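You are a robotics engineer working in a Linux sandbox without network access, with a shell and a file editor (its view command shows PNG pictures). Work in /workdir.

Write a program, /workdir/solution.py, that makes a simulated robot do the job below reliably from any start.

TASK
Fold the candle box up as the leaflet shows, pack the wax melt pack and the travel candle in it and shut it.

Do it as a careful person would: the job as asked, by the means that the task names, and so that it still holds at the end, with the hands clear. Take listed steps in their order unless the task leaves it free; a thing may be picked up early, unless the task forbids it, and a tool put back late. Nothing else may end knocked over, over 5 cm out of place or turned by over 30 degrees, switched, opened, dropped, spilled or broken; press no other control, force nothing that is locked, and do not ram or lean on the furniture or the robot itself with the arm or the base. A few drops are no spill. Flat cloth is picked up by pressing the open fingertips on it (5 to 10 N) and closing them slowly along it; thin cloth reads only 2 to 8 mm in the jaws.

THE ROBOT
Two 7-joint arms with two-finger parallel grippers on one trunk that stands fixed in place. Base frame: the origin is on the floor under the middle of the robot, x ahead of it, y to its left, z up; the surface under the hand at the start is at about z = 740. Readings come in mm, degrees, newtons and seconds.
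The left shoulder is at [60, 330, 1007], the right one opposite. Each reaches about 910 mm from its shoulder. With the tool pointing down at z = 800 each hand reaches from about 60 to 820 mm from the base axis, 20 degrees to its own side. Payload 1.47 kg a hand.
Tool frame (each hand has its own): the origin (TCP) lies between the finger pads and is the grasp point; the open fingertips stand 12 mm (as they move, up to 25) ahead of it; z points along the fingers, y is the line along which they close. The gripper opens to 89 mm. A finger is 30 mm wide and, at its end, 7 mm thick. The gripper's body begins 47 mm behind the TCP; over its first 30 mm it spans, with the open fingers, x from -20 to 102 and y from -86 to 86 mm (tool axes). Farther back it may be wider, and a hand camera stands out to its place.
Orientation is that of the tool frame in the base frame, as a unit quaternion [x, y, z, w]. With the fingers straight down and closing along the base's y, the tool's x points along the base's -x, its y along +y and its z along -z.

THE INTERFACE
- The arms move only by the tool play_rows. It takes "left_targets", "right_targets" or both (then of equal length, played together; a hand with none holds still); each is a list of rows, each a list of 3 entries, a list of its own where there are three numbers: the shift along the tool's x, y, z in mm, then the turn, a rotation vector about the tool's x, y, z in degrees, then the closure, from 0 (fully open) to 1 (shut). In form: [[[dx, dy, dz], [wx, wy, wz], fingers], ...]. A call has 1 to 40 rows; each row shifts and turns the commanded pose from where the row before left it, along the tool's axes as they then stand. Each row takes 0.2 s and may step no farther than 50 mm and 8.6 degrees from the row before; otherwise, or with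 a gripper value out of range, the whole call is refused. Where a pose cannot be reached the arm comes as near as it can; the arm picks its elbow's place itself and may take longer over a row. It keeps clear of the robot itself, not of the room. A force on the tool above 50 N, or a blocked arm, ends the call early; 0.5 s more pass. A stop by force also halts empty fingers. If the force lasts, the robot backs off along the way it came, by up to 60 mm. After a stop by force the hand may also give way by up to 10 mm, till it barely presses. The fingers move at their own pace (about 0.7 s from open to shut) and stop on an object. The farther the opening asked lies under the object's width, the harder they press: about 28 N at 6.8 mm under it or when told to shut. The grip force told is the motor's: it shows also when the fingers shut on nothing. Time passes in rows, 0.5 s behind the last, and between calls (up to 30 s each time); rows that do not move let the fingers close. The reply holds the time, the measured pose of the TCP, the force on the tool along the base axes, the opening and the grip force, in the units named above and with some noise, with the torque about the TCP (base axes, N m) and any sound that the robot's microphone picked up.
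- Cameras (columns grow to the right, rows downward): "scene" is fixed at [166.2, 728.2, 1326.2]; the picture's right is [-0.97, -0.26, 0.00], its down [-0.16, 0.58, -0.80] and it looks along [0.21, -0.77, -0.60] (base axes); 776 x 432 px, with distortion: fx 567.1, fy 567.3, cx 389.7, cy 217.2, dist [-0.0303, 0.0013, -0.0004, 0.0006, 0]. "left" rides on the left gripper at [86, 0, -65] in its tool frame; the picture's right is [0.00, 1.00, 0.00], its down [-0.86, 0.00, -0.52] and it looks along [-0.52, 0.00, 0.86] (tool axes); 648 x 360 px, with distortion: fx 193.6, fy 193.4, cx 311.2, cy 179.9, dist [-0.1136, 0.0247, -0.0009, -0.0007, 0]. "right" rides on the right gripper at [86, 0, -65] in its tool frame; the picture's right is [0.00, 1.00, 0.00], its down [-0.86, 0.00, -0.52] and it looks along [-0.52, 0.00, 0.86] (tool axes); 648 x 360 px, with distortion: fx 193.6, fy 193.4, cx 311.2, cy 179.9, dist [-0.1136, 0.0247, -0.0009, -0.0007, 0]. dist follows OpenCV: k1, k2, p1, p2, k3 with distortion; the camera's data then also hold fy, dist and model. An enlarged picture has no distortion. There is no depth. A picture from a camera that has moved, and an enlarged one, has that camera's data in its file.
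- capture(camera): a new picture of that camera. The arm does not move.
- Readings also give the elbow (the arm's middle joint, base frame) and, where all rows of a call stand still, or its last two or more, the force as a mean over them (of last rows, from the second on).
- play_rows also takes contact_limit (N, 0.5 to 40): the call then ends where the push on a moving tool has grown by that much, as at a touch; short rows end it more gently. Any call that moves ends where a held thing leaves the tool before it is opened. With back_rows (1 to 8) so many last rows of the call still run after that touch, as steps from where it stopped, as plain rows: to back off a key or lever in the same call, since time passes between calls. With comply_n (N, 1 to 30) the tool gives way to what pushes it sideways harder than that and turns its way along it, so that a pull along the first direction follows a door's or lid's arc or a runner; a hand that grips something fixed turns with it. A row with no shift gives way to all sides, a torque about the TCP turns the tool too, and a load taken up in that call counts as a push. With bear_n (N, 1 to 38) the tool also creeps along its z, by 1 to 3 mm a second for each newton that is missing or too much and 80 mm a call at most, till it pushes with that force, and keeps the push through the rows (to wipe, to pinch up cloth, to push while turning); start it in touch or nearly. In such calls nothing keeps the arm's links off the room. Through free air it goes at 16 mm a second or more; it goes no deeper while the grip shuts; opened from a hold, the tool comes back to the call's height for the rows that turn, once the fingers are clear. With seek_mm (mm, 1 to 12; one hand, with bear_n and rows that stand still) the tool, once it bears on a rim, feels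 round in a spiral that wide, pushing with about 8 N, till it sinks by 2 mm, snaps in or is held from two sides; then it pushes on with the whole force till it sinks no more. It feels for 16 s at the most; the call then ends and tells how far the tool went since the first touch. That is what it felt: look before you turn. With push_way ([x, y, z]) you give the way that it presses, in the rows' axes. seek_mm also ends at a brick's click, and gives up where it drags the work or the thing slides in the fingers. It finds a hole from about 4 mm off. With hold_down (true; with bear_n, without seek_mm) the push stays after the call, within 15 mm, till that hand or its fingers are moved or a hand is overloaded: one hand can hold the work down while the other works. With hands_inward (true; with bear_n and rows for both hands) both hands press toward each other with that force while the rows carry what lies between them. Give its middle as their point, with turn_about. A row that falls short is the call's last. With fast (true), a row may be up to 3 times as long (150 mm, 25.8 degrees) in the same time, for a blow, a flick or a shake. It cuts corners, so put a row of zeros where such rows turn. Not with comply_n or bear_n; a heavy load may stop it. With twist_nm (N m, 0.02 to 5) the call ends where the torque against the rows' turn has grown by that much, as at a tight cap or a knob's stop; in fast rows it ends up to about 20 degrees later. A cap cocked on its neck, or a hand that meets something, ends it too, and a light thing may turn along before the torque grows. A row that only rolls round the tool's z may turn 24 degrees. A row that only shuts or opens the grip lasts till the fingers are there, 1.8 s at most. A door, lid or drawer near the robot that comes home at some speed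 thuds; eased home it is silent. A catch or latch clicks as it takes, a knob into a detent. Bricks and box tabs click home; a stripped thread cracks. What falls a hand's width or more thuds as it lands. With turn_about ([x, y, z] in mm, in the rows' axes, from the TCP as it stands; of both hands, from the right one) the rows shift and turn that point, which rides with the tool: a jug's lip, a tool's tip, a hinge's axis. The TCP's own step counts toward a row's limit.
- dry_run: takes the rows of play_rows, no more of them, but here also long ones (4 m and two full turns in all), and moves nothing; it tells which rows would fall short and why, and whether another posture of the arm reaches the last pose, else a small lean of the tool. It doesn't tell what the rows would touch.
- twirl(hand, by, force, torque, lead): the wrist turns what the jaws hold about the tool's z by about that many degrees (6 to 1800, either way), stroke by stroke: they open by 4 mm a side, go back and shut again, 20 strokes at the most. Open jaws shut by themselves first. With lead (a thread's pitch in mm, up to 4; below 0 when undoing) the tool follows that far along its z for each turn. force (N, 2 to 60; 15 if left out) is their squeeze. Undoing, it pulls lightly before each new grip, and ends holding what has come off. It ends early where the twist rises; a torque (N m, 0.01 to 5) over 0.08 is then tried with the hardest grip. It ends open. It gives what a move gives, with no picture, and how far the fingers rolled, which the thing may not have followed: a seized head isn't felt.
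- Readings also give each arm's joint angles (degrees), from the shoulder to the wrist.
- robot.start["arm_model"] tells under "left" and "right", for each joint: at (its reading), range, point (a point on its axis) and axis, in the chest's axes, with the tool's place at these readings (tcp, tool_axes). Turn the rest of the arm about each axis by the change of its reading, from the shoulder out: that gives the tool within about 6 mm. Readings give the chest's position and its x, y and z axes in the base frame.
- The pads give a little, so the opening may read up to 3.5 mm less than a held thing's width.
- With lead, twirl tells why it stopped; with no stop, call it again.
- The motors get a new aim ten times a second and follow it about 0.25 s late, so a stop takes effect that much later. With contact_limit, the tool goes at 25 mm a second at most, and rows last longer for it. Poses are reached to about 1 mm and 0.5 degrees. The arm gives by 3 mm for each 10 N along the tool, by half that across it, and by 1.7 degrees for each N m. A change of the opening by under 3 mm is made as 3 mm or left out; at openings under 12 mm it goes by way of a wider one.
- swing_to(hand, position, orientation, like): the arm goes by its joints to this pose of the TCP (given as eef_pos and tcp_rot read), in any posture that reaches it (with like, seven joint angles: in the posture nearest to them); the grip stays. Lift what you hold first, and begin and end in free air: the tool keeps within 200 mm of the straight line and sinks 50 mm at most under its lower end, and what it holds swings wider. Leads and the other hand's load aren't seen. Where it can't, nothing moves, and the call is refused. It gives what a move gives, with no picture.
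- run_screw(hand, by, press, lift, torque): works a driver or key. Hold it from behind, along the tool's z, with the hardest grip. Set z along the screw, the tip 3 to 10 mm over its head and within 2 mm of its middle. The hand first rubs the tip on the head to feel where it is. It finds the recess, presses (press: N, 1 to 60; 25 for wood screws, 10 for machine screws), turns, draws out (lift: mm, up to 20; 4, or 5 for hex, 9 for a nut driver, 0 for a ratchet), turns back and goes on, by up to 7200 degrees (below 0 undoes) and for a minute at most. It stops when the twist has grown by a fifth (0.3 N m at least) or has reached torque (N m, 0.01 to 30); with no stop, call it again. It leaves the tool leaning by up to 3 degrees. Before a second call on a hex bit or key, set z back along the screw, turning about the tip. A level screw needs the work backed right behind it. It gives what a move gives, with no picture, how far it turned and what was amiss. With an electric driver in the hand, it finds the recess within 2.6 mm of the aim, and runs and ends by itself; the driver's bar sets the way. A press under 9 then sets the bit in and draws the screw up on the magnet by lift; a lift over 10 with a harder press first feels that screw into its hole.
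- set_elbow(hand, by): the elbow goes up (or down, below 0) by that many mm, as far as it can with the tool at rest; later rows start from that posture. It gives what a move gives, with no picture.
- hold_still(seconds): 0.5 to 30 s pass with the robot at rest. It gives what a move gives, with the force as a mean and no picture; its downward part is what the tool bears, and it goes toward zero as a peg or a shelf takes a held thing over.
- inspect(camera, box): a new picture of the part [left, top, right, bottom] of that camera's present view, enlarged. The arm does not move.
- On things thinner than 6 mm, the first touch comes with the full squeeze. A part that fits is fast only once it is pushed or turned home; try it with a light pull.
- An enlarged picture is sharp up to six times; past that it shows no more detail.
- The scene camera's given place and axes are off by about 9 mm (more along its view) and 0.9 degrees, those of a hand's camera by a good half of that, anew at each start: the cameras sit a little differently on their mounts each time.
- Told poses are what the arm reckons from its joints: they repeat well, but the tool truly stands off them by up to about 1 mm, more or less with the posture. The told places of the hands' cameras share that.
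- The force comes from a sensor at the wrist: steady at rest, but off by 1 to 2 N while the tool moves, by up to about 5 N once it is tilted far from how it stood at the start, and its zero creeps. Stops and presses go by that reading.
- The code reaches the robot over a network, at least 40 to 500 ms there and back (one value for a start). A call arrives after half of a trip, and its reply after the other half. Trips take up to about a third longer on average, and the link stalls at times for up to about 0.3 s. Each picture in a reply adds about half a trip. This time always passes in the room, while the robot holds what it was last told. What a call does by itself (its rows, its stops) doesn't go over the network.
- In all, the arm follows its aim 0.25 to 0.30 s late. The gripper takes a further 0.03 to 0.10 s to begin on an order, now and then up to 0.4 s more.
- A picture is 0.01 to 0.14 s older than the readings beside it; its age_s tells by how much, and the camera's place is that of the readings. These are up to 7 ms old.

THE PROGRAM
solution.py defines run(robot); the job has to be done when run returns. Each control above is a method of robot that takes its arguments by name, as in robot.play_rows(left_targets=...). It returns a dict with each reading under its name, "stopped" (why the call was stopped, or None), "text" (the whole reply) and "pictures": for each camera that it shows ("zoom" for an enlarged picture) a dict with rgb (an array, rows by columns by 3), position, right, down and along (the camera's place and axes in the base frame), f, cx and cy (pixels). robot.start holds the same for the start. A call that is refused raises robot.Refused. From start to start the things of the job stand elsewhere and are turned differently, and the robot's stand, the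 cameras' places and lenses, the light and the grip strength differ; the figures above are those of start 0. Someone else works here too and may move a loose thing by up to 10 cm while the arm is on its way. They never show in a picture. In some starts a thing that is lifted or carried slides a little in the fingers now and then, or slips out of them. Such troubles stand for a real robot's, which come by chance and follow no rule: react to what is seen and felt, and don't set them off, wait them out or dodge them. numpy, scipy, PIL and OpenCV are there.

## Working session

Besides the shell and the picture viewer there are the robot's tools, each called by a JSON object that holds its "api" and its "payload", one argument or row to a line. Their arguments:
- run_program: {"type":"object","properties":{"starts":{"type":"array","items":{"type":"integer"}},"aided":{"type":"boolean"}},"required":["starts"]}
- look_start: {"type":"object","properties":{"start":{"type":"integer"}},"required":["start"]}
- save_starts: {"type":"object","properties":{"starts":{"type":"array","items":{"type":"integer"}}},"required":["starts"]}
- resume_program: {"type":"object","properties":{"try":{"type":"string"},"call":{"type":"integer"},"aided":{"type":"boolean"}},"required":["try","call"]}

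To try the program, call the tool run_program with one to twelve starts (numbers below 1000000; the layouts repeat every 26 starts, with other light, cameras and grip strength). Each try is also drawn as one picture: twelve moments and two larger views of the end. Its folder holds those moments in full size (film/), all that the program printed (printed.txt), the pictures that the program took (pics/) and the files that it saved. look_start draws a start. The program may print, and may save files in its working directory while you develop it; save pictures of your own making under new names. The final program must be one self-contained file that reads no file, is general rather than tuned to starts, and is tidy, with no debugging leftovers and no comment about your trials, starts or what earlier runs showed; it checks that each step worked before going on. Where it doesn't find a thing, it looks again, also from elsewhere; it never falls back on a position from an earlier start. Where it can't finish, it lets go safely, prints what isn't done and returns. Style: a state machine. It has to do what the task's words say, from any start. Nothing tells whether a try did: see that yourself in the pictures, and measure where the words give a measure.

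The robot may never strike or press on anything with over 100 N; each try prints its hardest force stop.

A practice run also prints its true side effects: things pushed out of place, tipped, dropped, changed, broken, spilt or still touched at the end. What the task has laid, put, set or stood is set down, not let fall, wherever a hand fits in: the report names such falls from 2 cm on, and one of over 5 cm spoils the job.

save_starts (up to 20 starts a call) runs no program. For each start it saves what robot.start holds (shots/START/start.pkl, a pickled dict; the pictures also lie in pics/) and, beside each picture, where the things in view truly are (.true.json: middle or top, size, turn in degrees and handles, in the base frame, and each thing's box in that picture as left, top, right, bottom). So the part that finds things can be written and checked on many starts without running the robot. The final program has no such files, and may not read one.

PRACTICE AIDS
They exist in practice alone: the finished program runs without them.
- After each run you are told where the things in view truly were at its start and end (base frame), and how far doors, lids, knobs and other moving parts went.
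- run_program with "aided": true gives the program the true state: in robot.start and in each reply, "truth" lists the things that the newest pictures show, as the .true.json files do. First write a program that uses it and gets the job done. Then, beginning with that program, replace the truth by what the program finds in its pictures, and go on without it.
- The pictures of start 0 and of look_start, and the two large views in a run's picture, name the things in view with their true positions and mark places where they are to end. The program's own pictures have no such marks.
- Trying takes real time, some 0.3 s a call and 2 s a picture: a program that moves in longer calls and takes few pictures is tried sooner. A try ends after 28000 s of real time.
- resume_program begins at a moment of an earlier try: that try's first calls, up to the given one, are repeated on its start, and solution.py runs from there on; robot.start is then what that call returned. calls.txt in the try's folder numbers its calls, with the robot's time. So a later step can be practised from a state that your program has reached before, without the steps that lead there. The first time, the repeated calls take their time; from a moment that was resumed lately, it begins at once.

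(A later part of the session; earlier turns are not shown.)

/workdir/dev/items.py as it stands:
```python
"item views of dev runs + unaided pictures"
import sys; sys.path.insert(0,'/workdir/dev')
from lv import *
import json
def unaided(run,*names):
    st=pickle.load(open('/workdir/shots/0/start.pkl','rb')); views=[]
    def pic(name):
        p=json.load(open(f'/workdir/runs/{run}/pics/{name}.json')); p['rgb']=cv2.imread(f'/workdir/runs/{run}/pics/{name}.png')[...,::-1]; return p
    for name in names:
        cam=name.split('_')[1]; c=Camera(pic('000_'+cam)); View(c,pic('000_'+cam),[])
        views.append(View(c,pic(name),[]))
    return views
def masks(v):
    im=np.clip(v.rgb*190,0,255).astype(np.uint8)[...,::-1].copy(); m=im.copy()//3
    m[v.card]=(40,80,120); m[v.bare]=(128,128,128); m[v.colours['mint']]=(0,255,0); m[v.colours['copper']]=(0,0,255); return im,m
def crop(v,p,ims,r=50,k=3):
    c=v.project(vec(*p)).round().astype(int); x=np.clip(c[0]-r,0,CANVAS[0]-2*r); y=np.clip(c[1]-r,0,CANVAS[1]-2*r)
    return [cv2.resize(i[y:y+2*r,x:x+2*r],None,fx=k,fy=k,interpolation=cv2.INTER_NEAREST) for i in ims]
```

```bash
cd /workdir; cat src/p3_job.py
```

```text
# ---------------------------------------------------------------------------- the workbench

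class Bench(Body):
    """The hands at the box: keeps track of it and turns box-frame places into waypoints."""

    def __init__(self, robot):
        super().__init__(robot)
        self.cameras = {}
        self.box = dict.fromkeys([*HINGES, "rise", "pitch"], 0.0)
        self.front, self.rear = self.hands
        self.places, self.handled, self.packed, self.lid_pressed = {}, [], {}, False
        self.edge = self.cloths = self.region = self.snag = None
        self.turned = 0

    def to_base(self, point):
        return vec(self.box["x"], self.box["y"], TABLE) + box_axes(self.box) @ point

    def to_box(self, point):
        return box_axes(self.box).T @ (point - self.to_base((0, 0, 0)))

    def along(self, *direction):
        return box_axes(self.box) @ direction

    def way(self, point, axes, width, offset=None):
        """The waypoint that has a point of the tool (else its tip's middle) at a point of the box."""
        offset = (0, 0, tip_depth(width)) if offset is None else offset
        return Way(self.to_base(point - axes @ offset),
                   box_axes(self.box) @ axes * (1, self.box["mirror"], 1), closure(width))

    def pad_way(self, point, axes, width, side, x=0.0):
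        """Likewise for the tip of the pad that lies toward one side."""
        return self.way(point, axes, width, (x, np.sign(axes[:, 1] @ side) * width / 2, tip_depth(width)))

    def pivoted(self, way, point, axis, angle):
        """A waypoint turned about a line of the box frame."""
        axes, centre = box_axes(self.box), self.to_base(point)
        spin = axes @ turn(axis, angle) @ axes.T
        return Way(centre + spin @ (way.position - centre), spin @ way.axes, way.closure)

    def tip(self, hand, x=0.0):
        return self.to_box(hand.position + hand.axes @ (x, 0, tip_depth(hand.width)))

    def push(self, hand):
        """The force that the hand exerts, in the box frame."""
        return -box_axes(self.box).T @ hand.force

    def view(self, hand, picture):
        if hand not in self.cameras:
            self.cameras[hand] = Camera(picture)
        return View(self.cameras[hand], picture, self.left.solids() + self.right.solids())

    def look(self, *hands):
        return [self.view(hand, self.call("capture", camera=hand.name)["pictures"][hand.name])
                for hand in hands or self.hands]

    def step_back(self):
        """Lifts the hands that are in free air, for another view."""
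        for hand in self.hands:
            if hand.position[2] > TABLE + 85:
                with suppress(Failed):
                    self.move(hand, hand.shifted(50 * UP))

    def locate(self, *forms, **loose):
        """Measures the box's place and the hinges named, which may be off by the degrees given.

        Of the forms given, it takes the one that matches best.
        """
        guesses = [{**self.box, **form} for form in forms] or [self.box]
        folded = [key for key in HINGES if any(guess[key] > 3 for guess in guesses)]
        spread = {"x": 12, "y": 12, "yaw": 6, "pitch": 0.3, "rise": 0.5, **dict.fromkeys(folded, 2.5), **loose}
        steps = {"x": 32, "y": 32, "yaw": 12, **{key: off for key, off in loose.items() if off > 5}}

        def best_fit(**place):
            fits = [(fit_box(views, start, spread), guess) for guess in ({**each, **place} for each in guesses)
                    for start in (guess, match_box(views, guess, steps))]
            return max(fits, key=lambda pair: np.divide(*pair[0].agreement.sum(axis=0) + (0, 30)))
        for _ in range(3):
            views = self.look()
            fit, guess = best_fit()
            if loose and np.hypot(fit.box["x"] - guess["x"], fit.box["y"] - guess["y"]) > 10:
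                fit, guess = best_fit(**{key: fit.box[key] for key in ("x", "y", "yaw")})
            matched, telling = fit.agreement.sum(axis=0)
            if matched > 0.6 * telling and max(fit.doubt[key] for key in ("x", "y", "yaw")) < 1:
                self.box = {**guess, **{key: fit.box[key] for key in ("x", "y", "yaw", *loose)}}
                return
            self.step_back()
        raise Failed("the box was not to be made out")

    def end_of(self, hand):
        """The sign of Y on the side from which a hand comes."""
        return -1 if hand is self.front else 1

    def side_hands(self, place):
        """The hands for the near and the far side of a box at this place, so that the arms do not cross."""
        beyond = place["y"] - 200 * box_axes({**self.box, **place})[1, 0]
        return self.hands[::-1] if beyond > 0 else self.hands

    def unpacked(self):
        return [item for item in (WAX, CANDLE) if item.name not in self.packed]

    def item_corners(self):
        """The corners of the items that were seen on the table."""
        return [corner for item in self.unpacked() if item.name in self.places
                for corner in placed(item, self.places[item.name])]

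    def clear_stretch(self):
        """A y at which a finger has room beside the far edge."""
        things = [self.to_box(corner)[:2] for corner in self.item_corners()]

        def room(y):
            return min([40] + [np.linalg.norm(thing - (-122, y)) for thing in things]) - abs(y - 5) / 20
        return max(range(-40, 46, 5), key=room)

    def work_place(self, best, nearest_edge, half_width):
        """Where to work on the box: between the cloths, at the best x that edge and items allow."""
        mirror = self.box["mirror"]
        nearest_item = min((x for x, _, _ in self.item_corners()), default=np.inf)
        least, most = np.add(self.cloths, (325, -225) if mirror > 0 else (222, -302))
        return {"x": max(self.edge + nearest_edge, min(best, nearest_item - half_width - 10)),
                "y": min(max(0, least), most), "yaw": 90.0 + 90 * mirror}

    def hold(self, hand, point, axes, force, height=2 * HALF):
        """Keeps a point pressed down with the shut fingers, and looks whether it is the right one."""
        self.move(hand, *(self.way((*point, height + z), axes, 0) for z in (55, 20, 9, 4)))
        self.bear(hand, force, -UP, stay=True)
        self.require(self.push(hand)[2] < -force / 2, "the holding hand found nothing to press on")
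        self.locate()
        self.require(np.linalg.norm(self.tip(hand)[:2] - point) < 12, "the box has moved")

    def stand_on(self, hand, force, sideways):
        """Keeps a hand pressed down, its arm eased till it pushes sideways only as much as given."""
        self.bear(hand, force, -UP, stay=True)
        for _ in range(4):
            excess = self.push(hand)[:2] - sideways
            if np.linalg.norm(excess) < 1.5:
                break
            self.bear(hand, force, -UP, 1.0, stay=True, shift=self.along(*-excess / 1.2, 0))

    def pinch(self, hand, way, thickness=2 * HALF):
        """Shuts the fingers and makes sure of what is between them."""
        self.move(hand, way._replace(closure=1.0))
        self.check_pinch(hand, thickness)

    def check_pinch(self, hand, thickness=2 * HALF):
        self.require(thickness - 1.5 < hand.width < thickness + 2,
                     f"the {hand.name} hand's fingers are {hand.width:.1f} mm apart, not {thickness:.1f}")

    def feel(self, hand, way_at, depth, direction, force, stiffness):
        """Goes deeper or back along a line till the hand pushes with about this force."""
        idle = self.push(hand) @ direction
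        for _ in range(6):
            self.move(hand, *[way_at(depth)] * 2, step=4)
            missing = force - (self.push(hand) @ direction - idle)
            if abs(missing) < 1.2:
                return depth
            depth += np.clip(missing / stiffness, -4, 4)
        raise Failed("the finger did not find its touch")

    def let_go(self):
        """Sets down what is held, opens the fingers and takes both hands away, upward."""
        for hand in self.hands:
            hand.aim_where_it_is()
            try:
                if hand.width > 40 and closure(hand.width) < hand.aim.closure - 0.02:
                    self.move(hand, hand.shifted(-70 * UP), contact_limit=3, step=4)
                if hand.position[2] < TABLE + 200:
                    width = min(hand.width + 12, OPEN) if hand.width > 1 else 0
                    self.move(hand, *[hand.shifted(width=width)] * 3)
                    self.move(hand, hand.shifted(-45 * hand.axes[:, 2]), step=12)
                self.rise(180, hand)
            except Failed as trouble:
                print(f"The {hand.name} hand could not draw back fully: {trouble}.")


def lid_frame(back, lid=0.0):
    """The lid's hinge, the direction along the lid and its inner face's normal."""
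    angle = back + lid
    return (vec(0, FLOOR_Y + WALL * cosd(back), HALF + WALL * sind(back)),
            vec(0, cosd(angle), sind(angle)), vec(0, -sind(angle), cosd(angle)))


def lid_point(back, lid, x, along, inward):
    hinge, direction, normal = lid_frame(back, lid)
    return hinge + x * X + along * direction + inward * normal


# ---------------------------------------------------------------------------- the job

class Job(Bench):
    """The states: each is a method that returns the name of the next one."""

    TRIES = 4
    AFTER_TROUBLE = {"free_blank": "check_snag", "fold_front_wall": "check_front_wall", "tuck_wings": "check_lid",
                     "raise_lid": "check_lid", "tuck_flap": "check_lid", "press_lid": "check_lid"}

    def run(self, state="survey"):
        tries = Counter()
        while state != "done":
            tries[state] += 1
            if tries[state] > self.TRIES * (3 if state.startswith(("check", "make", "pack")) else 1):
                print(f"Not done: {state.replace('_', ' ')} and the steps after it.")
                return
            try:
                if state != "survey":
                    self.rehearse(state)
                state = getattr(self, state)()
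            except Failed as trouble:
                print(f"{state}: {trouble}.")
                self.let_go()
                state = self.AFTER_TROUBLE.get(state, state)
        print("The box is folded, packed and shut.")

    def rehearse(self, state):
        """Learns a state's waypoints. At the near side the hand is turned round if that is much easier."""
        self.turned = 0
        self.script = Rehearsal(self).plan(state)
        if state.endswith("near_side"):
            self.turned = 180
            script = Rehearsal(self).plan(state)
            if self.effort(script) + 15 < self.effort(self.script):
                self.script = script
            else:
                self.turned = 0

    # -- finding things

    def survey(self):
        """Finds the blank and the items, and from the blank's views how the cameras sit."""
        pictures = self.readings.get("pictures") or {}
        at_start = all(hand.name in pictures for hand in self.hands)
        sights = [[self.view(hand, pictures[hand.name]) for hand in self.hands] if at_start else self.look()]
        for swivel in (175, 270, 175, 90, 175, 270):
            match, x, y, _ = find_blank(sights[-1])
            self.spread_hands(*((x, y) if match > 0.4 else (440, 60)), swivel)
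            sights = sights[-2:] + [self.look()]
            if len(sights) == 3 and swivel == 270 and self.calibrate(sum(sights, [])):
                break
        else:
            raise Failed("the blank was not found")
        views = sum(sights, [])
        mirror = self.box["mirror"] = 1 if cosd(self.box["yaw"]) < 0 else -1
        self.front, self.rear = self.hands[::mirror]
        self.edge, right, left = work_area(views, self.box)
        self.cloths, self.snag = (right, left), find_snag(views, self.box)
        self.right.chain.side_room = 506 - (left + right) / 2
        x, y = PLAN[..., 0], PLAN[..., 1]
        self.region = (x > self.edge) & (x < self.edge + 400) & (y > right - 80) & (y < left + 100)
        for item in (WAX, CANDLE):
            place = find_item(item, views, self.region)
            if place:
                self.places[item.name] = place
        return "crease_near_side"

    def spread_hands(self, x, y, swivel):
        """Poses both hands over a spot, their cameras turned so far from the robot by way of inboard."""
        ahead, apart, height = {90: (0, 190, 260), 175: (45, 165, 220), 270: (0, 120, 160)}[swivel]
        self.approach({hand: Way(vec(max(x, 420) + ahead, min(y, 90) + side * apart, TABLE + height),
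                                 tool(180 + side * swivel), 0.0)
                       for hand, side in zip(self.hands, (1, -1))})

    def calibrate(self, views):
        """Fits the blank and both cameras' mounts to views of it; tells whether they all agree."""
        cameras = list(self.cameras.values())
        for camera in cameras:
            camera.error[:] = 0
        match, x, y, yaw = find_blank(views)
        guess = {**self.box, "x": x, "y": y, "yaw": yaw, "mirror": 1}
        fit = fit_box(views, guess, {"x": 20, "y": 20, "yaw": 6}, cameras, (14, 12, 9, 6, 4, 3, 3))
        self.box = fit.box
        return match > 0.3 and len(fit.agreement) > 4 and all(a > 0.6 * b for a, b in fit.agreement)

    # -- leaflet, step 2: the sides

    def crease_near_side(self):
        """Holds the near side flat and lifts the rest, so that the side then stands off the table."""
        holder, hand = self.side_hands(self.box)
        y, end = self.clear_stretch(), self.end_of(hand)
        holding, axes = tool(90 * end + self.turned, 12, -45 * end), tool(90 * end, 4, 180)
        self.approach({holder: self.way((88, y, 110), holding, 0), hand: self.way((-85, y, 110), axes, 70)})
        self.locate(near=8)
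        self.hold(holder, (88, y), holding, 25)
        self.box.update(rise=max(self.box["near"], 0), near=0.0)
        for _ in range(3):
            self.lift_far_edge(hand, axes, y)
            self.box["rise"] = 12.0
            self.locate(rise=8)
            if self.box["rise"] > 7:
                self.rise(100, holder)
                self.box.update(near=self.box["rise"], rise=0.0)
                return "fold_near_side"
        self.box.update(near=self.box["rise"], rise=0.0)
        raise Failed("the blank's far edge slid off the finger")

    def lift_far_edge(self, hand, axes, y):
        """Presses a pad against the far edge and takes it along, upward, by friction."""
        length = 2 * FLOOR_X + SIDE

        def at(radius, height, angle=0.0):
            point = (FLOOR_X - radius * cosd(angle), y, height + radius * sind(angle))
            return self.pad_way(point, axes, 70, -X)
        low = max(self.box["rise"] - 1.0, 0) if self.box["rise"] > 2 else 0
        self.move(hand, *(at(length + 8, z, low) for z in (45, 15, 6, 6)))
        height = 0 if low else -self.feel(hand, lambda depth: at(length + 8, -depth), -1, -UP, 2.5, 3.3)
        radius = length - self.feel(hand, lambda depth: at(length - depth, height, low), 4, X, 7.5, 1.3)
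< truncated lines 307-685 >
...s.min(), across.max()) < 5)

    def free_place(self):
        """The nearest place at which the box leaves room to take the next item, or else to shut it."""
        if not self.unpacked():
            return self.work_place(min(480, self.edge + 255), 130, 0)
        item, (right, left) = self.unpacked()[0], self.cloths
        if item.name not in self.places or np.abs(self.grasp_of(item)[0]).max() < FLOOR_X + 20:
            return self.box
        middle, axes, _ = self.grasp_of(item)
        gripper = np.array([gripper_balls(*self.way(middle + z * UP, axes, 80)[:2]) for z in (-5, 22, 47)])
        card = np.vstack([point for solid in box_solids(self.box) for point in np.linspace(solid[1:], solid[:-1], 4)])
        shifts = [vec(x, y, 0) for x, y in product((0, -20, -40), range(-80, 81, 20)) if x == y == 0 or (
            self.box["x"] + x > self.edge + 90 and right + 180 < self.box["y"] + y < left - 150)]
        x, y, _ = min(shifts, key=lambda shift: np.linalg.norm(shift) / 100 + crowding(
            gripper, np.c_[card + shift, np.full(len(card), 5)]))
        return {"x": self.box["x"] + x, "y": self.box["y"] + y}

    def in_the_way(self):
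        place = self.free_place()
        return np.hypot(place["x"] - self.box["x"], place["y"] - self.box["y"]) > 19

    def aside(self, hand):
        """Where a hand waits, out of the other's way and with the box in view."""
        return self.way((0, -220, 180) if hand is self.front else (0, 260, 220), tool(180), OPEN)

    def make_room(self):
        """Slides the box by its front wall."""
        front = self.front

        def wall(width, height):
            return self.way((34, FRONT_MIDDLE, height), tool(180), width)
        self.approach({self.rear: self.aside(self.rear)})
        self.approach({front: wall(28, 125)})
        self.locate()
        self.move(front, *(wall(28, height) for height in (76, 52, 40, 28, 20)))
        self.pinch(front, front.aim, 9.4)
        self.box.update(self.free_place())
        self.move(front, wall(0, 20), step=10)
        self.move(front, *[wall(28, 20)] * 3, wall(28, 110))
        return self.packing_step()

    def pack_wax(self):
        return self.pack(WAX)

    def pack_candle(self):
        return self.pack(CANDLE)

    def seek(self, item, *hands):
        """Looks for an item near where it was; if need be all over, from higher up and with both cameras."""
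        last = self.places.get(item.name)
        near = last is None or np.hypot(PLAN[..., 0] - last["x"], PLAN[..., 1] - last["y"]) < 140
        for region in (self.region & near, self.region, self.region):
            place = find_item(item, self.look(*hands), region, TABLE, self.box if item.name in self.handled else None)
            if place:
                self.places[item.name] = place
                return
            self.step_back()
            hands = self.hands
        raise Failed(f"the {item.name} was not found")

    def pack(self, item):
        """Comes down on an item, looking again and again where it lies, and stows it."""
        if item.name not in self.places:
            self.seek(item)
        middle, axes, _ = self.grasp_of(item)
        hand = self.rear if middle[1] > 0 else self.front
        self.approach({self.other(hand): self.aside(self.other(hand))})
        self.approach({hand: self.at_item(item, vec(*middle[:2], 190), axes, 80)})
        self.locate()
        for back, allowed in ((82, 50), (37, 15), (34, 15)):
            self.seek(item, hand)
            before, (middle, axes, _) = middle, self.grasp_of(item)
            if self.in_the_way() or np.linalg.norm(middle - before) > allowed:
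                break
            if back < 50 and self.lies_packed(item):
                self.packed[item.name] = middle
                break
            wide = 80 if np.abs(middle).max() > FLOOR_X + 30 else item.width + 12
            self.move(hand, self.at_item(item, middle, axes, wide, back))
        else:
            self.stow(item, hand, wide)
        self.rise(200, hand)
        return "make_room" if self.in_the_way() else self.packing_step()

    def stow(self, item, hand, wide):
        """Takes an item and carries it, low over the table and round the raised lid, to its slot."""
        firm, slack = item.width - 4, item.width + 6
        middle, taking, setting = self.grasp_of(item)
        x, y = item.slot
        if any(other[0] * x > 0 for other in self.packed.values()):
            x = -x

        def carried(spot, axes=setting, height=middle[2] + 48, width=firm):
            return self.at_item(item, vec(*spot, height), axes, width)

        def check_hold(trouble):
            self.require(abs(hand.width - item.width) < 2.5, f"the {item.name} {trouble}")
        self.move(hand, self.at_item(item, middle, taking, wide), contact_limit=8, step=5)
        self.handled.append(item.name)
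        self.require(self.tip(hand)[2] < middle[2] + 7, f"a finger was stopped above the {item.name}")
        self.move(hand, *[self.at_item(item, middle, taking, firm)] * 4)
        self.move(hand, carried(middle[:2], taking), step=13)
        check_hold("is not in the fingers")
        start = hand.aim
        self.locate()
        route = [carried((x, y))]
        if middle[1] > 50:
            route[:0] = [carried((min(middle[0], -165), middle[1]), taking), carried((-155, 50)), carried((-110, y))]
        self.move(hand, *route)
        check_hold("slipped out")
        self.move(hand, carried((x, y), height=11), contact_limit=3, step=4)
        if self.tip(hand)[2] > 29:
            self.move(hand, *route[::-1], start)
            self.require(False, f"the {item.name} did not reach the box's floor")
        self.move(hand, *[hand.shifted(width=slack)] * 3)
        self.move(hand, carried((x, y), height=75, width=slack), step=20)
        self.move(hand, carried((30, y), tool(item.camera), 125, OPEN))
        self.check_packed(item, hand)
        self.packed[item.name] = self.grasp_of(item)[0]

    def check_packed(self, item, hand):
        place = find_item(item, self.look(hand), self.region, TABLE + 2 * HALF)
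        self.require(place, f"the {item.name} is not to be seen in the box")
        self.places[item.name] = place
        self.require(self.lies_in_box(item), f"the {item.name} is not in the box")

    # -- leaflet, step 8: shutting

    def on_lid(self, back, lid, squeeze, lean, gap=-1.0, along=86):
        """The rear hand with one finger on the lid's back and the other beside the far wing."""
        point = lid_point(back, lid, 15 + squeeze, along, -HALF - gap)
        return self.pad_way(point, turn(X, -lean) @ tool(90, 15, 180), 80, X, -PAD_HALF_WIDTH)

    def tuck_wings(self):
        """Swings the lid over and holds both wings in while they enter between the sides."""
        front, rear = self.front, self.rear
        holding = turn(X, 35) @ tool(180)

        def at_wing(opening, x, inward=18, along=76):
            return self.way(lid_point(90, 90 - opening, x, along, inward), turn(X, 15) @ tool(180, 25, 0), 0,
                            (PAD_HALF_WIDTH, 0, tip_depth(0)))

        def behind(y, z):
            way = self.on_lid(self.box["back"], self.box["lid"], -19, 50, 25, 92)
            return way._replace(position=way.position + self.along(0, y, z))
        self.approach({rear: self.way((0, 270, 230), tool(90), 80)})
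        self.approach({front: self.way((45, -58, 130), holding, 0), rear: behind(70, 90)})
        self.locate(back=8, lid=8)
        self.hold(front, (45, -57), holding, 10, 46)
        sprung, upright, over = (self.box["back"], self.box["lid"], 50), (92, self.box["lid"], 44), (92, 40, 44)
        self.move(rear, behind(70, 20), behind(0, 0))
        self.move(rear, self.on_lid(*sprung[:2], -19, 50, 0, 92), step=8)
        self.move(rear, *(self.on_lid(back, lid, -19, lean, 0, 92)
                          for back, lid, lean in (*np.linspace(sprung, upright, 14), *np.linspace(upright, over, 7))))
        self.wait(6)
        self.move(rear, self.on_lid(92, 38, -19, 44), step=2)
        self.move(front, self.way((60, -80, 65), holding, 0), self.way((125, -80, 80), holding, 0))
        self.rise(90, front)
        self.move(front, at_wing(52, 100), at_wing(52, 94), at_wing(52, 83))
        self.play({rear: [self.on_lid(92, 38, squeeze, 44) for squeeze in (-12, -6, 0, 0)],
                   front: [at_wing(52, 62.5 - squeeze) for squeeze in (-12, -6, 0, 0)]}, step=3)
        openings = np.linspace(46, 26, 9)
        self.play({rear: [self.on_lid(91, 89 - opening, 0, min(44, opening + 2)) for opening in openings],
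                   front: [at_wing(opening, 62.5) for opening in openings]}, step=4)
        self.play({rear: [self.on_lid(91, 63, -15, 28)], front: [at_wing(26, 80)]}, step=4)
        self.move(front, at_wing(26, 92), at_wing(26, 92, -70, 130))
        self.move(rear, self.on_lid(91, 63, -18, 28), *[self.on_lid(91, 69, -18, 22)] * 3, step=4)
        self.wait(6)
        self.move(rear, rear.shifted(self.along(-6, 4, 12)), step=3)
        self.move(rear, rear.shifted(self.along(-10, 30, 50)))
        return "check_lid"

    def check_lid(self):
        """Looks along the front wall and from behind how far the box is shut, and names the step that is due."""
        self.approach({self.front: self.way((35, -58, 130), tool(180), OPEN),
                       self.rear: self.way((-70, 130, 190), tool(135), OPEN)})
        self.locate(SPRUNG_OPEN, WINGS_IN, FLAP_OUTSIDE, FLAP_IN, back=8, lid=8, flap=5)
        swing = self.box["back"] + self.box["lid"]
        if self.box["near wing"] < 80:
            return "make_room" if self.in_the_way() else "tuck_wings"
        if swing < 163:
            return "tuck_flap"
        if self.flap_hangs_out():
            return "raise_lid"
        return "done" if self.lid_pressed and 173 < swing < 203 else "press_lid"

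    def flap_hangs_out(self):
        """Looks from above whether there is card just before the front wall."""
        view, = self.look(self.front)
        strip = np.array([[self.to_base((x, -71, 40)) for x in range(-35, 36, 5)]])
        return view.sample(view.card, strip).mean() > 0.5

    def at_back(self, y, z=36):
        """The rear hand with a fingertip's edge behind the box."""
        return self.way((0, y, z), tool(90, 30, 90), 0, FINGER_EDGE)

    def raise_lid(self):
        """Lifts the lid by its flap, so that the flap can swing over the front wall."""
        front, rear = self.front, self.rear

        def under_flap(y, z):
            return self.way((0, y, z), tool(180, 40, -90), 0, (0, PAD_THICKNESS, tip_depth(0)))
        self.approach({front: under_flap(-110, 120), rear: self.at_back(120, 130)})
        self.locate()
        self.play({rear: [self.at_back(110, 110), self.at_back(85)],
                   front: [under_flap(-105, 90), under_flap(-95, 24)]})
        self.play({rear: [self.at_back(65)], front: [under_flap(-68, 24)]}, step=5)
        self.move(front, under_flap(-68, 49), step=3)
        self.play({rear: [self.at_back(85)], front: [under_flap(-95, 49)]}, step=8)
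        self.rise(130, front, rear)
        return "check_lid"

    def tuck_flap(self):
        """Folds the flap in with a fingertip on its face, which then takes it down behind the front wall."""
        front, rear = self.front, self.rear
        _, ahead, level = lid_point(self.box["back"], self.box["lid"], 0, LID, 0)

        def at_flap(y, z):
            return self.way((0, y, z), tool(-90, 5, 90), 0, FINGER_EDGE)
        self.approach({front: at_flap(-100, 150), rear: self.at_back(120, 130)})
        self.locate()
        self.play({rear: [self.at_back(110, 110), self.at_back(85)],
                   front: [at_flap(-100, 130), at_flap(-88, level - 9)]})
        self.move(rear, self.at_back(61), step=4)
        self.move(front, at_flap(ahead - 22, level - 9), step=5)
        self.play({front: [at_flap(ahead + y, level - z) for y, z in ((-14, 12), (-8, 14), (-2, 15), (-2, 15))],
                   rear: [self.at_back(y) for y in (59, 55, 50, 50)]}, step=2)
        self.bear(rear, 11, self.along(0, -1, 0), 1.6, stay=True)
        self.move(front, at_flap(ahead - 2, 60), step=1.5)
        self.require(self.push(front)[2] > -12, "the flap has landed on the front wall")
        self.move(front, *[at_flap(ahead - 2, 42)] * 2, step=1.5)
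        flap, back = (self.tip(hand, FINGER_EDGE[0])[1] for hand in (front, rear))
        self.play({front: [at_flap(flap - 4, 44), at_flap(flap - 14, 48)],
                   rear: [self.at_back(back + 12), self.at_back(back + 25)]}, step=4)
        self.rise(130, front, rear)
        self.box["x"], self.box["y"] = self.to_base((0, back - 65, 0))[:2]
        return "check_lid"

    def press_lid(self):
        """Presses the front wall's top flat, then the lid till it lies level with the walls."""
        def at(y, height):
            return self.way((0, y, height), tool(-90), 0)
        self.approach({self.front: at(-33, 100)})
        self.locate()
        self.move(self.front, at(-70, 65), at(-70, 50))
        self.bear(self.front, 30, -UP, stay=True)
        self.wait(6)
        self.rise(90, self.front)
        self.move(self.front, at(-33, 90), at(-33, 65))
        self.move(self.front, at(-33, 39.5), step=3)
        self.wait(8)
        self.move(self.front, at(-33, 50), step=3)
        self.rise(140, self.front)
        self.lid_pressed = True
        return "check_lid"


class Rehearsal(Job):
    """Goes through a state without the robot, to learn the waypoints that follow each approach."""

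    def __init__(self, job):
        vars(self).update(copy.deepcopy(vars(job), {id(job.robot): None, id(job.cameras): None}))

    def plan(self, state):
        self.script = []
        getattr(self, state)()
        return self.script

    def play(self, paths, approaching=(), **options):
        for ways in zip(*paths.values()):
            for hand, way in zip(paths, ways):
                hand.aim = way
                self.readings[hand.name + "_eef_pos"] = way.position
                self.readings[hand.name + "_tcp_rot"] = Rotation.from_matrix(way.axes).as_quat()
            self.script.append(Moment({hand.name: hand.aim for hand in self.hands}, approaching))
        return {"text": "", "stopped": "contact_limit" in options}

    def approach(self, hovers):
        self.play({hand: [hover] for hand, hover in hovers.items()}, [hand.name for hand in hovers])

    def feel(self, hand, way_at, depth, *_):
        return depth

    def seek(self, item, *hands):
        self.places.setdefault(item.name, {**LEVEL, "x": self.edge + 320, "y": self.box["y"], "z": TABLE})

    def tip(self, hand, x=0.0):
        return self.to_box(hand.aim.position + hand.aim.axes @ (x, 0, tip_depth(0)))

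    def skip(self, *_, **__):
        return []

    wait = require = look = locate = lies_packed = check_packed = flap_hangs_out = skip


def run(robot):
    Job(robot).run()
```

```bash
cd /workdir; sed -n 305,690p src/p3_job.py
```

```text
        height = 0 if low else -self.feel(hand, lambda depth: at(length + 8, -depth), -1, -UP, 2.5, 3.3)
        radius = length - self.feel(hand, lambda depth: at(length - depth, height, low), 4, X, 7.5, 1.3)
        self.move(hand, *(at(radius, height, angle) for angle in np.linspace(low, 36, 12)))
        self.wait(1.5)
        self.move(hand, *(at(radius, height, angle) for angle in (32, 28, 24, 20)),
                  at(length + 18, height, 20), self.way((-90, y, 135), axes, 70))

    def fold_near_side(self):
        hand, holder = self.side_hands(self.box)
        self.fold_side("near", 1, hand, holder, 30 * self.end_of(hand))
        return "crease_far_side" if self.snag is None else "free_blank"

    def near_wall(self, end, height, width):
        """A hand astride the near wall, its camera toward one end."""
        lean = 90 - self.box["near"] - 2
        point = vec(FLOOR_X, -10 * end, HALF) + height * vec(sind(lean), 0, cosd(lean))
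        return self.way(point, tool(90 * end, lean, 0), width)

    def free_blank(self):
        """Pinches the cloth in which the blank's end is caught, and draws the blank out of it."""
        left, right = self.hands
        end = self.end_of(left)
        wall, caught = partial(self.near_wall, -end), self.to_box(self.snag)

        def over_cloth(height, width):
            return self.way(caught + height * UP, tool(90 * end, 12, 90 * end), width)

        def slide_blank(way, **options):
            before = right.position
            reply = self.move(right, way, **options)
            self.box["x"], self.box["y"] = (self.to_base((0, 0, 0)) + right.position - before)[:2]
            return reply["stopped"]
        self.approach({left: over_cloth(120, 60), right: wall(100, 30)})
        self.locate()
        caught = self.to_box(self.snag)
        self.move(left, over_cloth(45, 60))
        self.move(left, over_cloth(5, 60), contact_limit=6, step=4)
        height = self.tip(left)[2]
        self.move(left, *(over_cloth(height - sink, width) for sink, width in enumerate(np.linspace(48, 0, 4))))
        self.move(left, over_cloth(height + 10, 0), step=2)
        self.require(left.width > 1, "the cloth is not in the fingers")
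        self.locate()
        self.move(right, *(wall(z, 30) for z in (100, 70, 45, 30, 14)))
        self.pinch(right, right.aim)
        grip, line = right.aim, self.along(*unit(caught - (FLOOR_X, 0, 0)))
        held = slide_blank(right.shifted(self.snag - 115 * line - self.to_base(caught)), contact_limit=11, step=5)
        self.check_pinch(right)
        if held:
            slide_blank(grip, step=10)
        self.play({left: [left.shifted(width=50)] * 2, right: [right.shifted(width=30)] * 2})
        self.rise(130, left, right)
        self.require(not held, "the cloth did not come off the blank")
        return "crease_far_side"

    def check_snag(self):
        """Looks anew where a cloth lies on the blank."""
        views = []
        for swivel in (175, 270):
            self.spread_hands(self.box["x"], self.box["y"], swivel)
            views += self.look()
        self.locate(near=8)
        self.snag = find_snag(views, self.box) if views else None
        return "crease_far_side" if self.snag is None else "free_blank"

    def crease_far_side(self):
        """Slides the blank by its near wall into free room, then lifts it off the held far side."""
        goal = self.work_place(400, 90, 112)
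        hand, holder = self.side_hands(goal)
        end = self.end_of(holder)
        holding, spot, wall = tool(90 * end, 30, 180), (-86, 25 * end), partial(self.near_wall, end)
        outward = holder.chain.outward
        self.approach({hand: wall(100, 30),
                       holder: Way(self.to_base(155 * UP) + (90, 150 * outward, 0), tool(90 * outward, 10), 1.0)})
        self.locate()
        self.move(hand, *(wall(height, 30) for height in (70, 45, 30, 17)))
        self.pinch(hand, hand.aim)
        self.box.update(goal)
        self.play({hand: divide(hand.aim, wall(17, 0), 16),
                   holder: divide(holder.aim, self.way((-85, 60 * end, 110), tool(90 * end, 25, 180), 0), 16)})
        self.check_pinch(hand)
        self.locate()
        self.hold(holder, spot, holding, 22)
        grip = hand.aim

        def lifted(*angles):
            return [self.pivoted(grip, (-FLOOR_X, 0, HALF), -Y, angle) for angle in angles]
        self.move(hand, *lifted(*range(4, 39, 2)))
        self.wait(2)
        self.check_pinch(hand)
        self.move(hand, *lifted(*range(34, 13, -4)))
        self.move(holder, self.way((-85, 40 * end, 100), holding, 0))
        self.rise(100, holder)
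        self.move(hand, *lifted(10, 6, 3, 0), *[grip._replace(closure=closure(30))] * 2, wall(100, 30))
        self.box["far"] = 15.0
        return "fold_far_side"

    def fold_far_side(self):
        holder, hand = self.side_hands(self.work_place(400, 90, 112))
        self.fold_side("far", -1, hand, holder, self.clear_stretch())
        return "fold_front_ears"

    def fold_side(self, name, side, hand, holder, y):
        """Runs a slanted pad under the side's edge and folds it well past upright, as it springs back."""
        outward, slant, width, bite = side * X, 30, 22, 11
        end = self.end_of(hand)
        axes = tool(self.turned - 90 * side * end, slant, 90 - 90 * side)
        holding = tool(-90 * side * end, 15, 90 + 90 * side)
        ramp = -axes[:, 2]
        lowest = 1 + PAD_THICKNESS * sind(slant)

        def beside(height):
            return self.pad_way((side * (FLOOR_X + SIDE + 7), y, height), axes, width, outward)

        def under(angle):
            across = cosd(angle) * outward + sind(angle) * UP
            edge = (vec(side * FLOOR_X, y, HALF) + SIDE * across
                    + HALF * (sind(angle) * outward - cosd(angle) * UP))
            if angle < 90 - slant:
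                return self.pad_way(edge - ramp * min(bite, (edge[2] - lowest) / cosd(slant)), axes, width, outward)
            return self.pad_way(edge - bite * across, axes, width, outward)
        spot = (-side * 32, y - end * 10)
        self.approach({hand: beside(100), holder: self.way((*spot, 100), holding, 0)})
        self.locate(**{name: 8})
        self.hold(holder, spot, holding, 30)
        self.move(hand, beside(55), beside(20), beside(10), beside(lowest))
        self.move(hand, *map(under, np.linspace(12, 133, 28)), step=5)
        self.wait(9)
        self.move(hand, *map(under, np.linspace(133, 62, 10)))
        self.move(hand, hand.shifted(self.along(*25 * ramp)))
        self.rise(110, hand, holder)
        self.box[name] = 77.0
        self.locate(**{name: 12})
        self.require(self.box[name] > 65, f"the {name} side stands at only {self.box[name]:.0f} degrees")

    # -- leaflet, step 3: the ears

    def fold_front_ears(self):
        self.fold_ears("front", -1, self.front, self.rear)
        return "fold_back_ears"

    def fold_back_ears(self):
        self.fold_ears("back", 1, self.rear, self.front)
        return "fold_front_wall"

    def fold_ears(self, name, end, hand, holder):
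        """Pinches each ear from above and turns it about its hinge."""
        holding, spot = tool(-90 * end, 10, -90 * end), (0, -end * 128)

        def ear(side, angle, width, height=20, out=0):
            across = cosd(angle) * end * Y - sind(angle) * side * X
            point = vec(side * (FLOOR_X + out), end * EAR_Y, height) + 32 * across
            return self.way(point, frame(-UP, side * across), width)
        self.approach({holder: self.way((*spot, 110), holding, 0), hand: ear(1, 0, 30, 110)})
        self.locate()
        self.hold(holder, spot, holding, 18)
        for wall, side in (("near", 1), ("far", -1)):
            if self.box[f"{wall} {name} ear"] > 45:
                continue
            self.move(hand, *(ear(side, 0, 30, height, 6) for height in (90, 55, 40, 28, 20)))
            self.pinch(hand, ear(side, 0, 0))
            self.move(hand, *(ear(side, angle, 0) for angle in np.linspace(0, 142, 20)[1:]))
            self.wait(5)
            self.check_pinch(hand)
            self.box[f"{wall} {name} ear"] = 83.0
            self.move(hand, *(ear(side, angle, 0) for angle in np.linspace(142, 80, 9)[1:]),
                      *[ear(side, 80, 24)] * 3, ear(side, 80, 24, 90))
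        self.rise(110, holder)

    # -- leaflet, steps 4 and 5: the front wall, rolled in over the ears

    def fold_front_wall(self):
        """Raises the front flap with a finger, rolls it over the ears and presses its tabs home."""
        front, rear = self.front, self.rear
        gripping, x = tool(90, 18, 90), -33

        def wall(lift, width, out=0):
            return self.way((FLOOR_X + out, 12, 9.6 + lift), gripping, width)

        def finger(x, y, z, lean, side, back=0.0):
            return self.way((x, y, z), tool(180, lean, -90), 0, (0, side, tip_depth(0) - back))

        def heading(angle):
            return vec(-cosd(angle), sind(angle))

        def raising(angle, shift):
            point = (vec(shift - FLOOR_Y, HALF) + 87.3 * heading(angle) + HALF * heading(angle - 90)
                     - 15 * heading(max(angle, 60)))
            return finger(np.interp(angle, (45, 85), (20, x)), *point, np.interp(angle, (60, 90), (30, 15)), 13, 8.5)

        def rolling(angle, radius, *tool_point):
            point = (vec(-63, 40.3) + WALL_TOP * heading(min(angle, 140)) + radius * heading(angle)
                     + HALF * heading(angle - 90))
            return finger(x, *point, *tool_point)
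        self.approach({front: finger(20, -170, 90, 30, 6.5), rear: wall(100, 30, 5)})
        self.locate()
        self.move(rear, wall(100, 30, 5), wall(45, 30, 5), wall(28, 30, 5), wall(14, 30, 4), wall(0, 30, 4))
        self.pinch(rear, wall(0, 0))
        self.box["near"] = 88.0
        self.locate()
        grip = rear.aim

        def lifted(height):
            return grip._replace(position=grip.position + height * UP)
        if self.box["front"] < 30:
            self.move(rear, lifted(58), step=15)
            self.check_pinch(rear)
            self.move(front, finger(20, -170, 30, 30, 6.5))
            self.move(front, raising(22, -28), raising(22, -7), step=8)
            self.play({rear: [lifted(height) for height in (40, 20, 0)],
                       front: [raising(22, shift) for shift in (-6, -3, 1)]}, step=8)
        self.move(rear, lifted(-7))
        if self.box["inner"] < 40:
            self.move(front, *(raising(angle, 1) for angle in np.linspace(22, 90, 18)))
            self.move(front, *(rolling(angle, 27, np.interp(angle, (110, 170), (15, 0)), 6.5)
                               for angle in range(110, 181, 10)), step=3)
        else:
            self.move(front, finger(x, -66, 90, 0, -6.5), finger(x, -66, 60, 0, -6.5))
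            self.move(front, finger(x, -66, 38, 0, -6.5), finger(x, -38, 38, 0, -6.5), step=2.5)
        self.move(front, rolling(184, 22, 0, -6.5),
                  *(rolling(angle, radius, 0, -6.5) for angle, radius in ((195, 24), (210, 27), (225, 31), (233, 35))),
                  step=2.5)
        self.move(front, *(rolling(angle, radius, 0, -13, 8.5)
                           for angle, radius in ((245, 25), (258, 25), (270, 25), (282, 26))), step=2)
        self.move(front, *[finger(x, -50, 4.5, 0, 0)] * 3, step=3)
        self.bear(front, 12, self.along(0, -1, 0), 4.0)
        self.stand_on(front, 32, (0, -4))
        self.move(rear, *[rear.shifted(width=26)] * 3, rear.shifted(75 * UP, 26))
        self.box.update(WALL_LOCKED, top=60, inner=118)
        self.box["x"], self.box["y"] = self.to_base((0, self.tip(front)[1] + 44, 0))[:2]
        self.press_tabs_home()
        self.move(front, front.shifted(self.along(0, 12, 18)), step=4)
        self.rise(130, front, rear)
        return "check_front_wall"

    def press_tabs_home(self):
        """Presses the wall's top till the tabs click; a twist of the finger inside brings them nearer the slots."""
        front, rear = self.front, self.rear

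        def at(height, x=50, y=FRONT_MIDDLE - 3):
            return self.way((x, y, height), tool(130, 30, 40), 0)
        self.approach({rear: at(110, 65, -30)})
        self.locate()
        self.move(rear, at(85), at(65))
        for twist in (0, 13, -26):
            if twist:
                twisted = front.aim._replace(axes=turn(UP, twist * self.box["mirror"]) @ front.aim.axes)
                self.move(front, *divide(front.aim, twisted, 8), bear_n=32, push_way=[0, 0, 1], hold_down=True)
            self.move(rear, at(52))
            for force in (20, 32, 38):
                clicked = "click" in self.bear(rear, force, -UP)["text"]
                if clicked or self.tip(rear)[2] < 38:
                    break
            self.move(rear, rear.shifted(25 * UP), step=12)
            if clicked:
                break
        self.move(rear, rear.shifted(25 * UP))

    def check_front_wall(self):
        """Looks whether the front wall stays up by itself."""
        self.approach({self.rear: self.way((0, 130, 170), tool(90), OPEN),
                       self.front: self.way((20, -100, 130), tool(180), OPEN)})
        self.locate(WALL_LOCKED, WALL_CURLED, WALL_RAISED, WALL_FLAT, front=5)
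        return "crease_lid" if self.box["front"] > 80 else "fold_front_wall"

    # -- leaflet, steps 6 and 7: the back wall, the wings and the flap

    def crease_lid(self):
        """Tips the box forward by its front wall, so that the other hand can pinch the lid's parts."""
        front, rear = self.front, self.rear
        foot, rest = (0, -65, 0), 50

        def tipped(way, tilt):
            return self.pivoted(way, foot, X, tilt)

        def wall(width, tilt=0, lift=0):
            return tipped(self.way((20, FRONT_MIDDLE, 16 + lift), tool(180), width), tilt)

        def wing(side, width, tilt, back, fold=0, away=0, lead=0):
            hinge, along, normal = lid_frame(back)
            across = cosd(fold) * side * X + sind(fold) * normal
            slant = 10 if side < 0 else 2
            shaft = cosd(slant) * along + sind(slant) * across
            point = hinge + side * LID_X * X + 80 * along + 22 * across + away * shaft + lead * (normal + along / 3)
            return tipped(self.way(point, frame(-shaft, -side * across), width), tilt)

        def flap(width, tilt, back, fold=0, away=0):
            hinge, along, normal = lid_frame(back)
            shaft = cosd(fold) * along + sind(fold) * normal
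            return tipped(self.way(hinge + LID * along + (8 + away) * shaft, frame(-shaft, -X), width), tilt)

        def together(*stations):
            moments = np.vstack([np.linspace(a, b, 7)[1:] for a, b in zip(stations, stations[1:])])
            self.play({front: [wall(0, tilt) for tilt in moments[:, 0]],
                       rear: [wing(-1, 0, tilt, back, fold, 0, lead) for tilt, back, fold, lead in moments]})

        def take(way_at):
            """Pinches a panel, coming from beyond its edge; way_at takes the opening and the distance."""
            self.move(rear, way_at(60, 10), step=20)
            self.move(rear, *[way_at(0, 0)] * 3)
            self.check_pinch(rear)
        self.approach({rear: self.way((0, 260, 240), tool(90), 60)})
        self.approach({front: wall(34, 0, 110)})
        self.locate(**{key: 12 for key in ("back", "near wing", "far wing", "flap") if self.box[key] > 3})
        self.move(front, *(wall(34, 0, lift) for lift in (60, 36, 24, 12, 0)))
        self.pinch(front, front.aim, 9.4)
        self.box.update(self.work_place(440, 130, 95))
        back, fold = self.box["back"], self.box["far wing"]
        tilt = 45 - back / 2
        self.move(front, *divide(front.aim, wall(0), 6), *(wall(0, angle) for angle in np.linspace(0, tilt, 10)))
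        self.check_pinch(front, 9.4)
        self.approach({rear: wing(-1, 60, tilt, back, fold, 90)})
        take(lambda width, away: wing(-1, width, tilt, back, fold, away))
        self.box["back"] = 46.0
        together((tilt, back, fold, 0), (25, max(back, 20), fold, 5), (5, 55, fold, 7), (5, 92, fold, 7))
        self.wait(5)
        together((5, 92, fold, 7), (20, rest, fold, 0))
        for side, name in ((-1, "far wing"), (1, "near wing")):
            fold = self.box[name]
            if side > 0:
                self.approach({rear: wing(side, 60, 20, rest, fold, 90)})
                take(lambda width, away: wing(1, width, 20, rest, fold, away))
            self.box[name] = 51.0
            self.move(rear, *(wing(side, 0, 20, rest, angle) for angle in np.linspace(fold, 96, 15)[1:]))
            self.check_pinch(rear)
            self.move(rear, *(wing(side, 0, 20, rest, angle) for angle in np.linspace(96, 51, 8)[1:]),
                      *[wing(side, 30, 20, rest, 51)] * 3, wing(side, 30, 20, rest, 51, 90))
        fold = self.box["flap"]
        self.move(rear, flap(60, 20, rest, fold, 55))
        take(lambda width, away: flap(width, 20, rest, fold, away))
        tilts = np.linspace(20, 0, 6)[1:]
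        self.play({front: [wall(0, tilt) for tilt in tilts],
                   rear: [flap(0, tilt, rest, max(fold, 20 - tilt)) for tilt in tilts]})
        self.move(front, *[wall(34)] * 3, wall(34, 0, 60), self.way((20, -220, 150), tool(180), 34))
        self.box["flap"] = 54.0
        self.move(rear, *(flap(0, 0, *pair) for pair in np.linspace((rest, max(fold, 20)), (22, 100), 14)))
        self.wait(2)
        self.check_pinch(rear)
        self.move(rear, *(flap(0, 0, *pair) for pair in np.linspace((22, 100), (rest, 54), 9)),
                  *[flap(40, 0, rest, 54)] * 3, flap(40, 0, rest, 54, 70))
        self.rise(260, rear)
        self.locate(back=10, lid=8)
        self.require(self.box["back"] > 30, "the back wall's fold did not take")
        return "make_room" if self.in_the_way() else self.packing_step()

    # -- packing

    def packing_step(self):
        return ("pack_wax", "pack_candle", "tuck_wings")[len(self.packed)]

    def grasp_of(self, item):
        """An item's middle in the box frame, and the axes of the hand as it takes it and as it sets it down.

        The hand leans for an item that lies tipped, so that it comes to lie level again.
        """
        place = self.places[item.name]
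        across, _, top = attitude(place).T @ box_axes(self.box)
        if item is CANDLE and abs(top[2]) > cosd(15):
            across = Y
        upright = unit(UP - across * across[2])
        camera = np.cross(upright, across)
        camera *= np.sign(camera @ (cosd(item.camera), -1, 0))
        tipped = np.degrees(np.arctan2(top @ camera, top @ upright))
        tipped -= 180 * np.sign(tipped) * (abs(tipped) > 125)
        lean = np.clip(tipped, -25, 25)
        return (self.to_box(placed(item, place, np.zeros(3))), frame(-upright, camera) @ turn(Y, -lean),
                tool(item.camera) @ turn(Y, np.clip(tipped - lean, -30, 30)))

    def at_item(self, item, middle, axes, width, back=0):
        """The waypoint for holding an item with its middle at a point, or drawn back from there."""
        return self.way(middle, axes, width, (0, 0, tip_depth(item.width) - 5 + back))

    def corners_of(self, item):
        return np.array([self.to_box(corner) for corner in placed(item, self.places[item.name])])

    def lies_in_box(self, item):
        return np.all(np.abs(self.corners_of(item)).max(axis=0) < (FLOOR_X + 4, FLOOR_Y + 4, 37))

    def lies_packed(self, item):
        """Whether an item is in the box, and leaves half of it free if another is to follow."""
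        across = self.corners_of(item)[:, 0]
        return self.lies_in_box(item) and (item is CANDLE or min(-across.min(), across.max()) < 5)

    def free_place(self):
        """The nearest place at which the box leaves room to take the next item, or else to shut it."""
        if not self.unpacked():
            return self.work_place(min(480, self.edge + 255), 130, 0)
```

```bash
cd /workdir; sed -n 325,440p src/p2_vision.py; cat /tmp/t2.py
```

```text
def attitude(place):
    """An item's axes: across its width, along its length and out of its top."""
    return turn(UP, place["yaw"]) @ turn(Y, place["roll"]) @ turn(X, place["pitch"])


def placed(item, place, points=None):
    """The corners, or other points, of an item that rests with its lowest corner at the place's z."""
    axes = attitude(place)
    middle = (place["x"], place["y"], place["z"] - (item.shape @ axes[2]).min())
    return (item.shape if points is None else points) @ axes.T + middle


def screens_between(solids, eye, point):
    """The panels that have an eye on one side and a point on the other."""
    def side(solid, place):
        return (place - solid[0]) @ (solid[len(solid) // 2] - solid[0]) > 0
    return [solid for solid in solids if side(solid, eye) != side(solid, point)]


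def find_item(item, views, region, base=TABLE, fallen_at=None):
    """The item's place within a region of the plan, or None if it isn't to be seen there.

    If it may have fallen at a box, it may also lie tipped, and partly behind that box's panels.
    """
    masks = [view.colours[item.colour] & view.seen for view in views]
    halfway = PLAN + UP * (base - TABLE + (25 if fallen_at else 14))
    plan = sum(view.sample(mask, halfway) for view, mask in zip(views, masks))
    density = (cv2.GaussianBlur(plan, (0, 0), 5) - cv2.GaussianBlur(plan, (0, 0), 12)) * region
    panels = box_solids(fallen_at) if fallen_at else []

    def overlap(telling, place):
        both = either = 0
        solid = placed(item, place)
        for view, coloured, known in zip(views, masks, telling):
            inner = view.draw([solid]) > 0
            outer = view.draw([1.8 * solid - 0.8 * solid.mean(axis=0)]) > 0
            if item.label is not None:
                label = placed(item, place, item.label)
                if (view.position - label[0]) @ attitude(place)[:, 2] > 0:
                    inner &= view.draw([label]) == 0
            both += np.count_nonzero(inner & coloured)
            either += np.count_nonzero((inner & known) | (outer & coloured))
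        return both / (either + 30)

    best, top = None, 0.45
    for _ in range(6):
        cell = np.unravel_index(density.argmax(), density.shape)
        if density[cell] < 0.02:
            break
        cv2.circle(density, (int(cell[1]), int(cell[0])), 15, 0, cv2.FILLED)
        telling = [mask | ((view.card | (view.seen & (view.light > -1.1)))
                           & (view.draw(screens_between(panels, view.position, halfway[cell])) == 0))
                   for view, mask in zip(views, masks)]
        guess = {**LEVEL, "x": PLAN[cell][0], "y": PLAN[cell][1], "z": base}
        place, value = fit_item(item, partial(overlap, telling), guess, bool(fallen_at))
        if value > top and max(view.sample(view.seen, placed(item, place)[None]).mean() for view in views) > 0.8:
            best, top = place, value
    return best


def fit_item(item, score, guess, may_be_tipped):
    """An item's best place near a guess, and its score; a tipped one has to be clearly better."""
    if item is CANDLE:
        steps, tips = {"x": 6, "y": 6}, {"yaw": 16, "pitch": 16}
        level = [{"x": guess["x"] + x, "y": guess["y"] + y} for x, y in product(range(-27, 28, 9), repeat=2)]
        tipped = [{"yaw": yaw, "pitch": pitch} for yaw, pitch in product(range(0, 360, 45), (45, 90, 150))]
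    else:
        steps, tips = {"x": 12, "y": 12, "yaw": 12}, {"roll": 16, "pitch": 16}
        level = [{"yaw": yaw} for yaw in range(0, 180, 20)]
        tipped = [{"roll": roll, "pitch": pitch} for roll, pitch in product((-40, 0, 40, 90), (-20, 0, 20))]
    place, value = climb(score, max(({**guess, **seed} for seed in level), key=score), steps, 5)
    if not may_be_tipped:
        return place, value
    rough = sorted((climb(score, {**place, **seed}, steps, 1) for seed in tipped), key=lambda fit: -fit[1])
    fine, top = max((climb(score, seed, {**steps, **tips}, 5) for seed, _ in rough[:4]), key=lambda fit: fit[1])
    return (fine, top) if top > value + 0.05 and attitude(fine)[2, 2] < cosd(15) else (place, value)


def cloth_plan(views):
    """The cells of the plan that most views show under cloth."""
    votes = sum(view.sample(view.cloth & view.seen, PLAN) for view in views)
    voters = sum(view.sample(view.seen & (view.light > -1.3), PLAN) for view in views)
    return votes > 0.6 * voters + 0.1


def work_area(views, box):
    """The x of the table's front edge, and the y of the cloths on both sides of the blank."""
    middle = np.abs(PLAN[0, :, 1] - box["y"]) < 250
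    steps = 0
    for view in views:
        light = view.sample(view.light, PLAN)
        seen = cv2.erode(view.sample(view.seen & ~view.card, PLAN), np.ones((5, 5))) > 0.99
        steps = steps + (np.clip(light[2:] - light[:-2], -0.3, 0.3) * (seen[2:] & seen[:-2]))[:, middle]
    ahead = PLAN[1:-1, 0, 0]
    edge = ahead[np.argmax(steps.sum(axis=1) * (ahead < box["x"]))]
    band = (PLAN[:, 0, 0] > edge + 20) & (PLAN[:, 0, 0] < edge + 220)
    taken = PLAN[0, cloth_plan(views)[band].sum(axis=0) >= 4, 1]
    right = max(taken[taken < box["y"] - 100], default=box["y"] - 320)
    left = min(taken[taken > box["y"] + 100], default=box["y"] + 320)
    return edge, right, left


def find_snag(views, box):
    """Where to pinch a cloth that lies on the blank's end; None if the blank is free."""
    card = np.zeros(PLAN.shape[:2], np.uint8)
    for solid in box_solids(box):
        cells = np.round((solid - PLAN[0, 0])[:, 1::-1] / CELL).astype(np.int32)
        cv2.fillConvexPoly(card, cv2.convexHull(cells), 1)
    cloth = np.uint8(cloth_plan(views))
    solid = CELL * cv2.distanceTransform(cloth, cv2.DIST_L2, 5) >= 12
    distance = CELL * (cv2.distanceTransform(1 - card, cv2.DIST_L2, 5) - cv2.distanceTransform(card, cv2.DIST_L2, 5))
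    if not solid.any() or distance[solid].min() > 18:
        return None
    return PLAN[solid & (distance < distance[solid].min() + 5)].mean(axis=0)
import sys,re; sys.path.insert(0,'/workdir/dev')
from items import *
from multiprocessing import Pool
def one(a):
    run,n,name,tilt=a; L=load(run,n-1)
    if len(L['views'])!=2: return None
    item=WAX if name=='wax' else CANDLE; t=load(run,n)['truth'][item.name]; out=[]
    region=np.hypot(PLAN[...,0]-t['centre'][0],PLAN[...,1]-t['centre'][1])<140
    p=find_item(item,L['views'],region,TABLE,L['true'])
    if p is None: return '%s %d %s t%s None'%(run[9:],n,name,tilt)
    top=attitude(p)[:,2]@box_axes(L['true'])
    return '%s %d %s t%s -> %.0f az%.0f err%s'%(run[9:],n,name,tilt,np.degrees(np.arccos(top[2])),np.degrees(np.arctan2(top[1],top[0])),(placed(item,p,np.zeros(3))-t['centre']).round().astype(int))
jobs=[]
for d in sorted(glob.glob('/workdir/runs/084_*')):
    txt=open(d+'/log.txt').read(); txt=txt[txt.index('DROP'):]; k=0
    for m in re.finditer(r'seek(\d+) (\w+) (\[.*?\]) tilt (\w+)',txt):
        if m[4]!='0' or m[3].split()[-2 if m[3].endswith(' ]') else -1].strip(']') not in('12','14'): jobs.append((os.path.basename(d),int(m[1]),m[2],m[4]))
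if __name__=='__main__':
    R=[r for r in Pool(2).map(one,jobs) if r]
    for i in range(0,len(R),2): print(' | '.join(R[i:i+2]))
```

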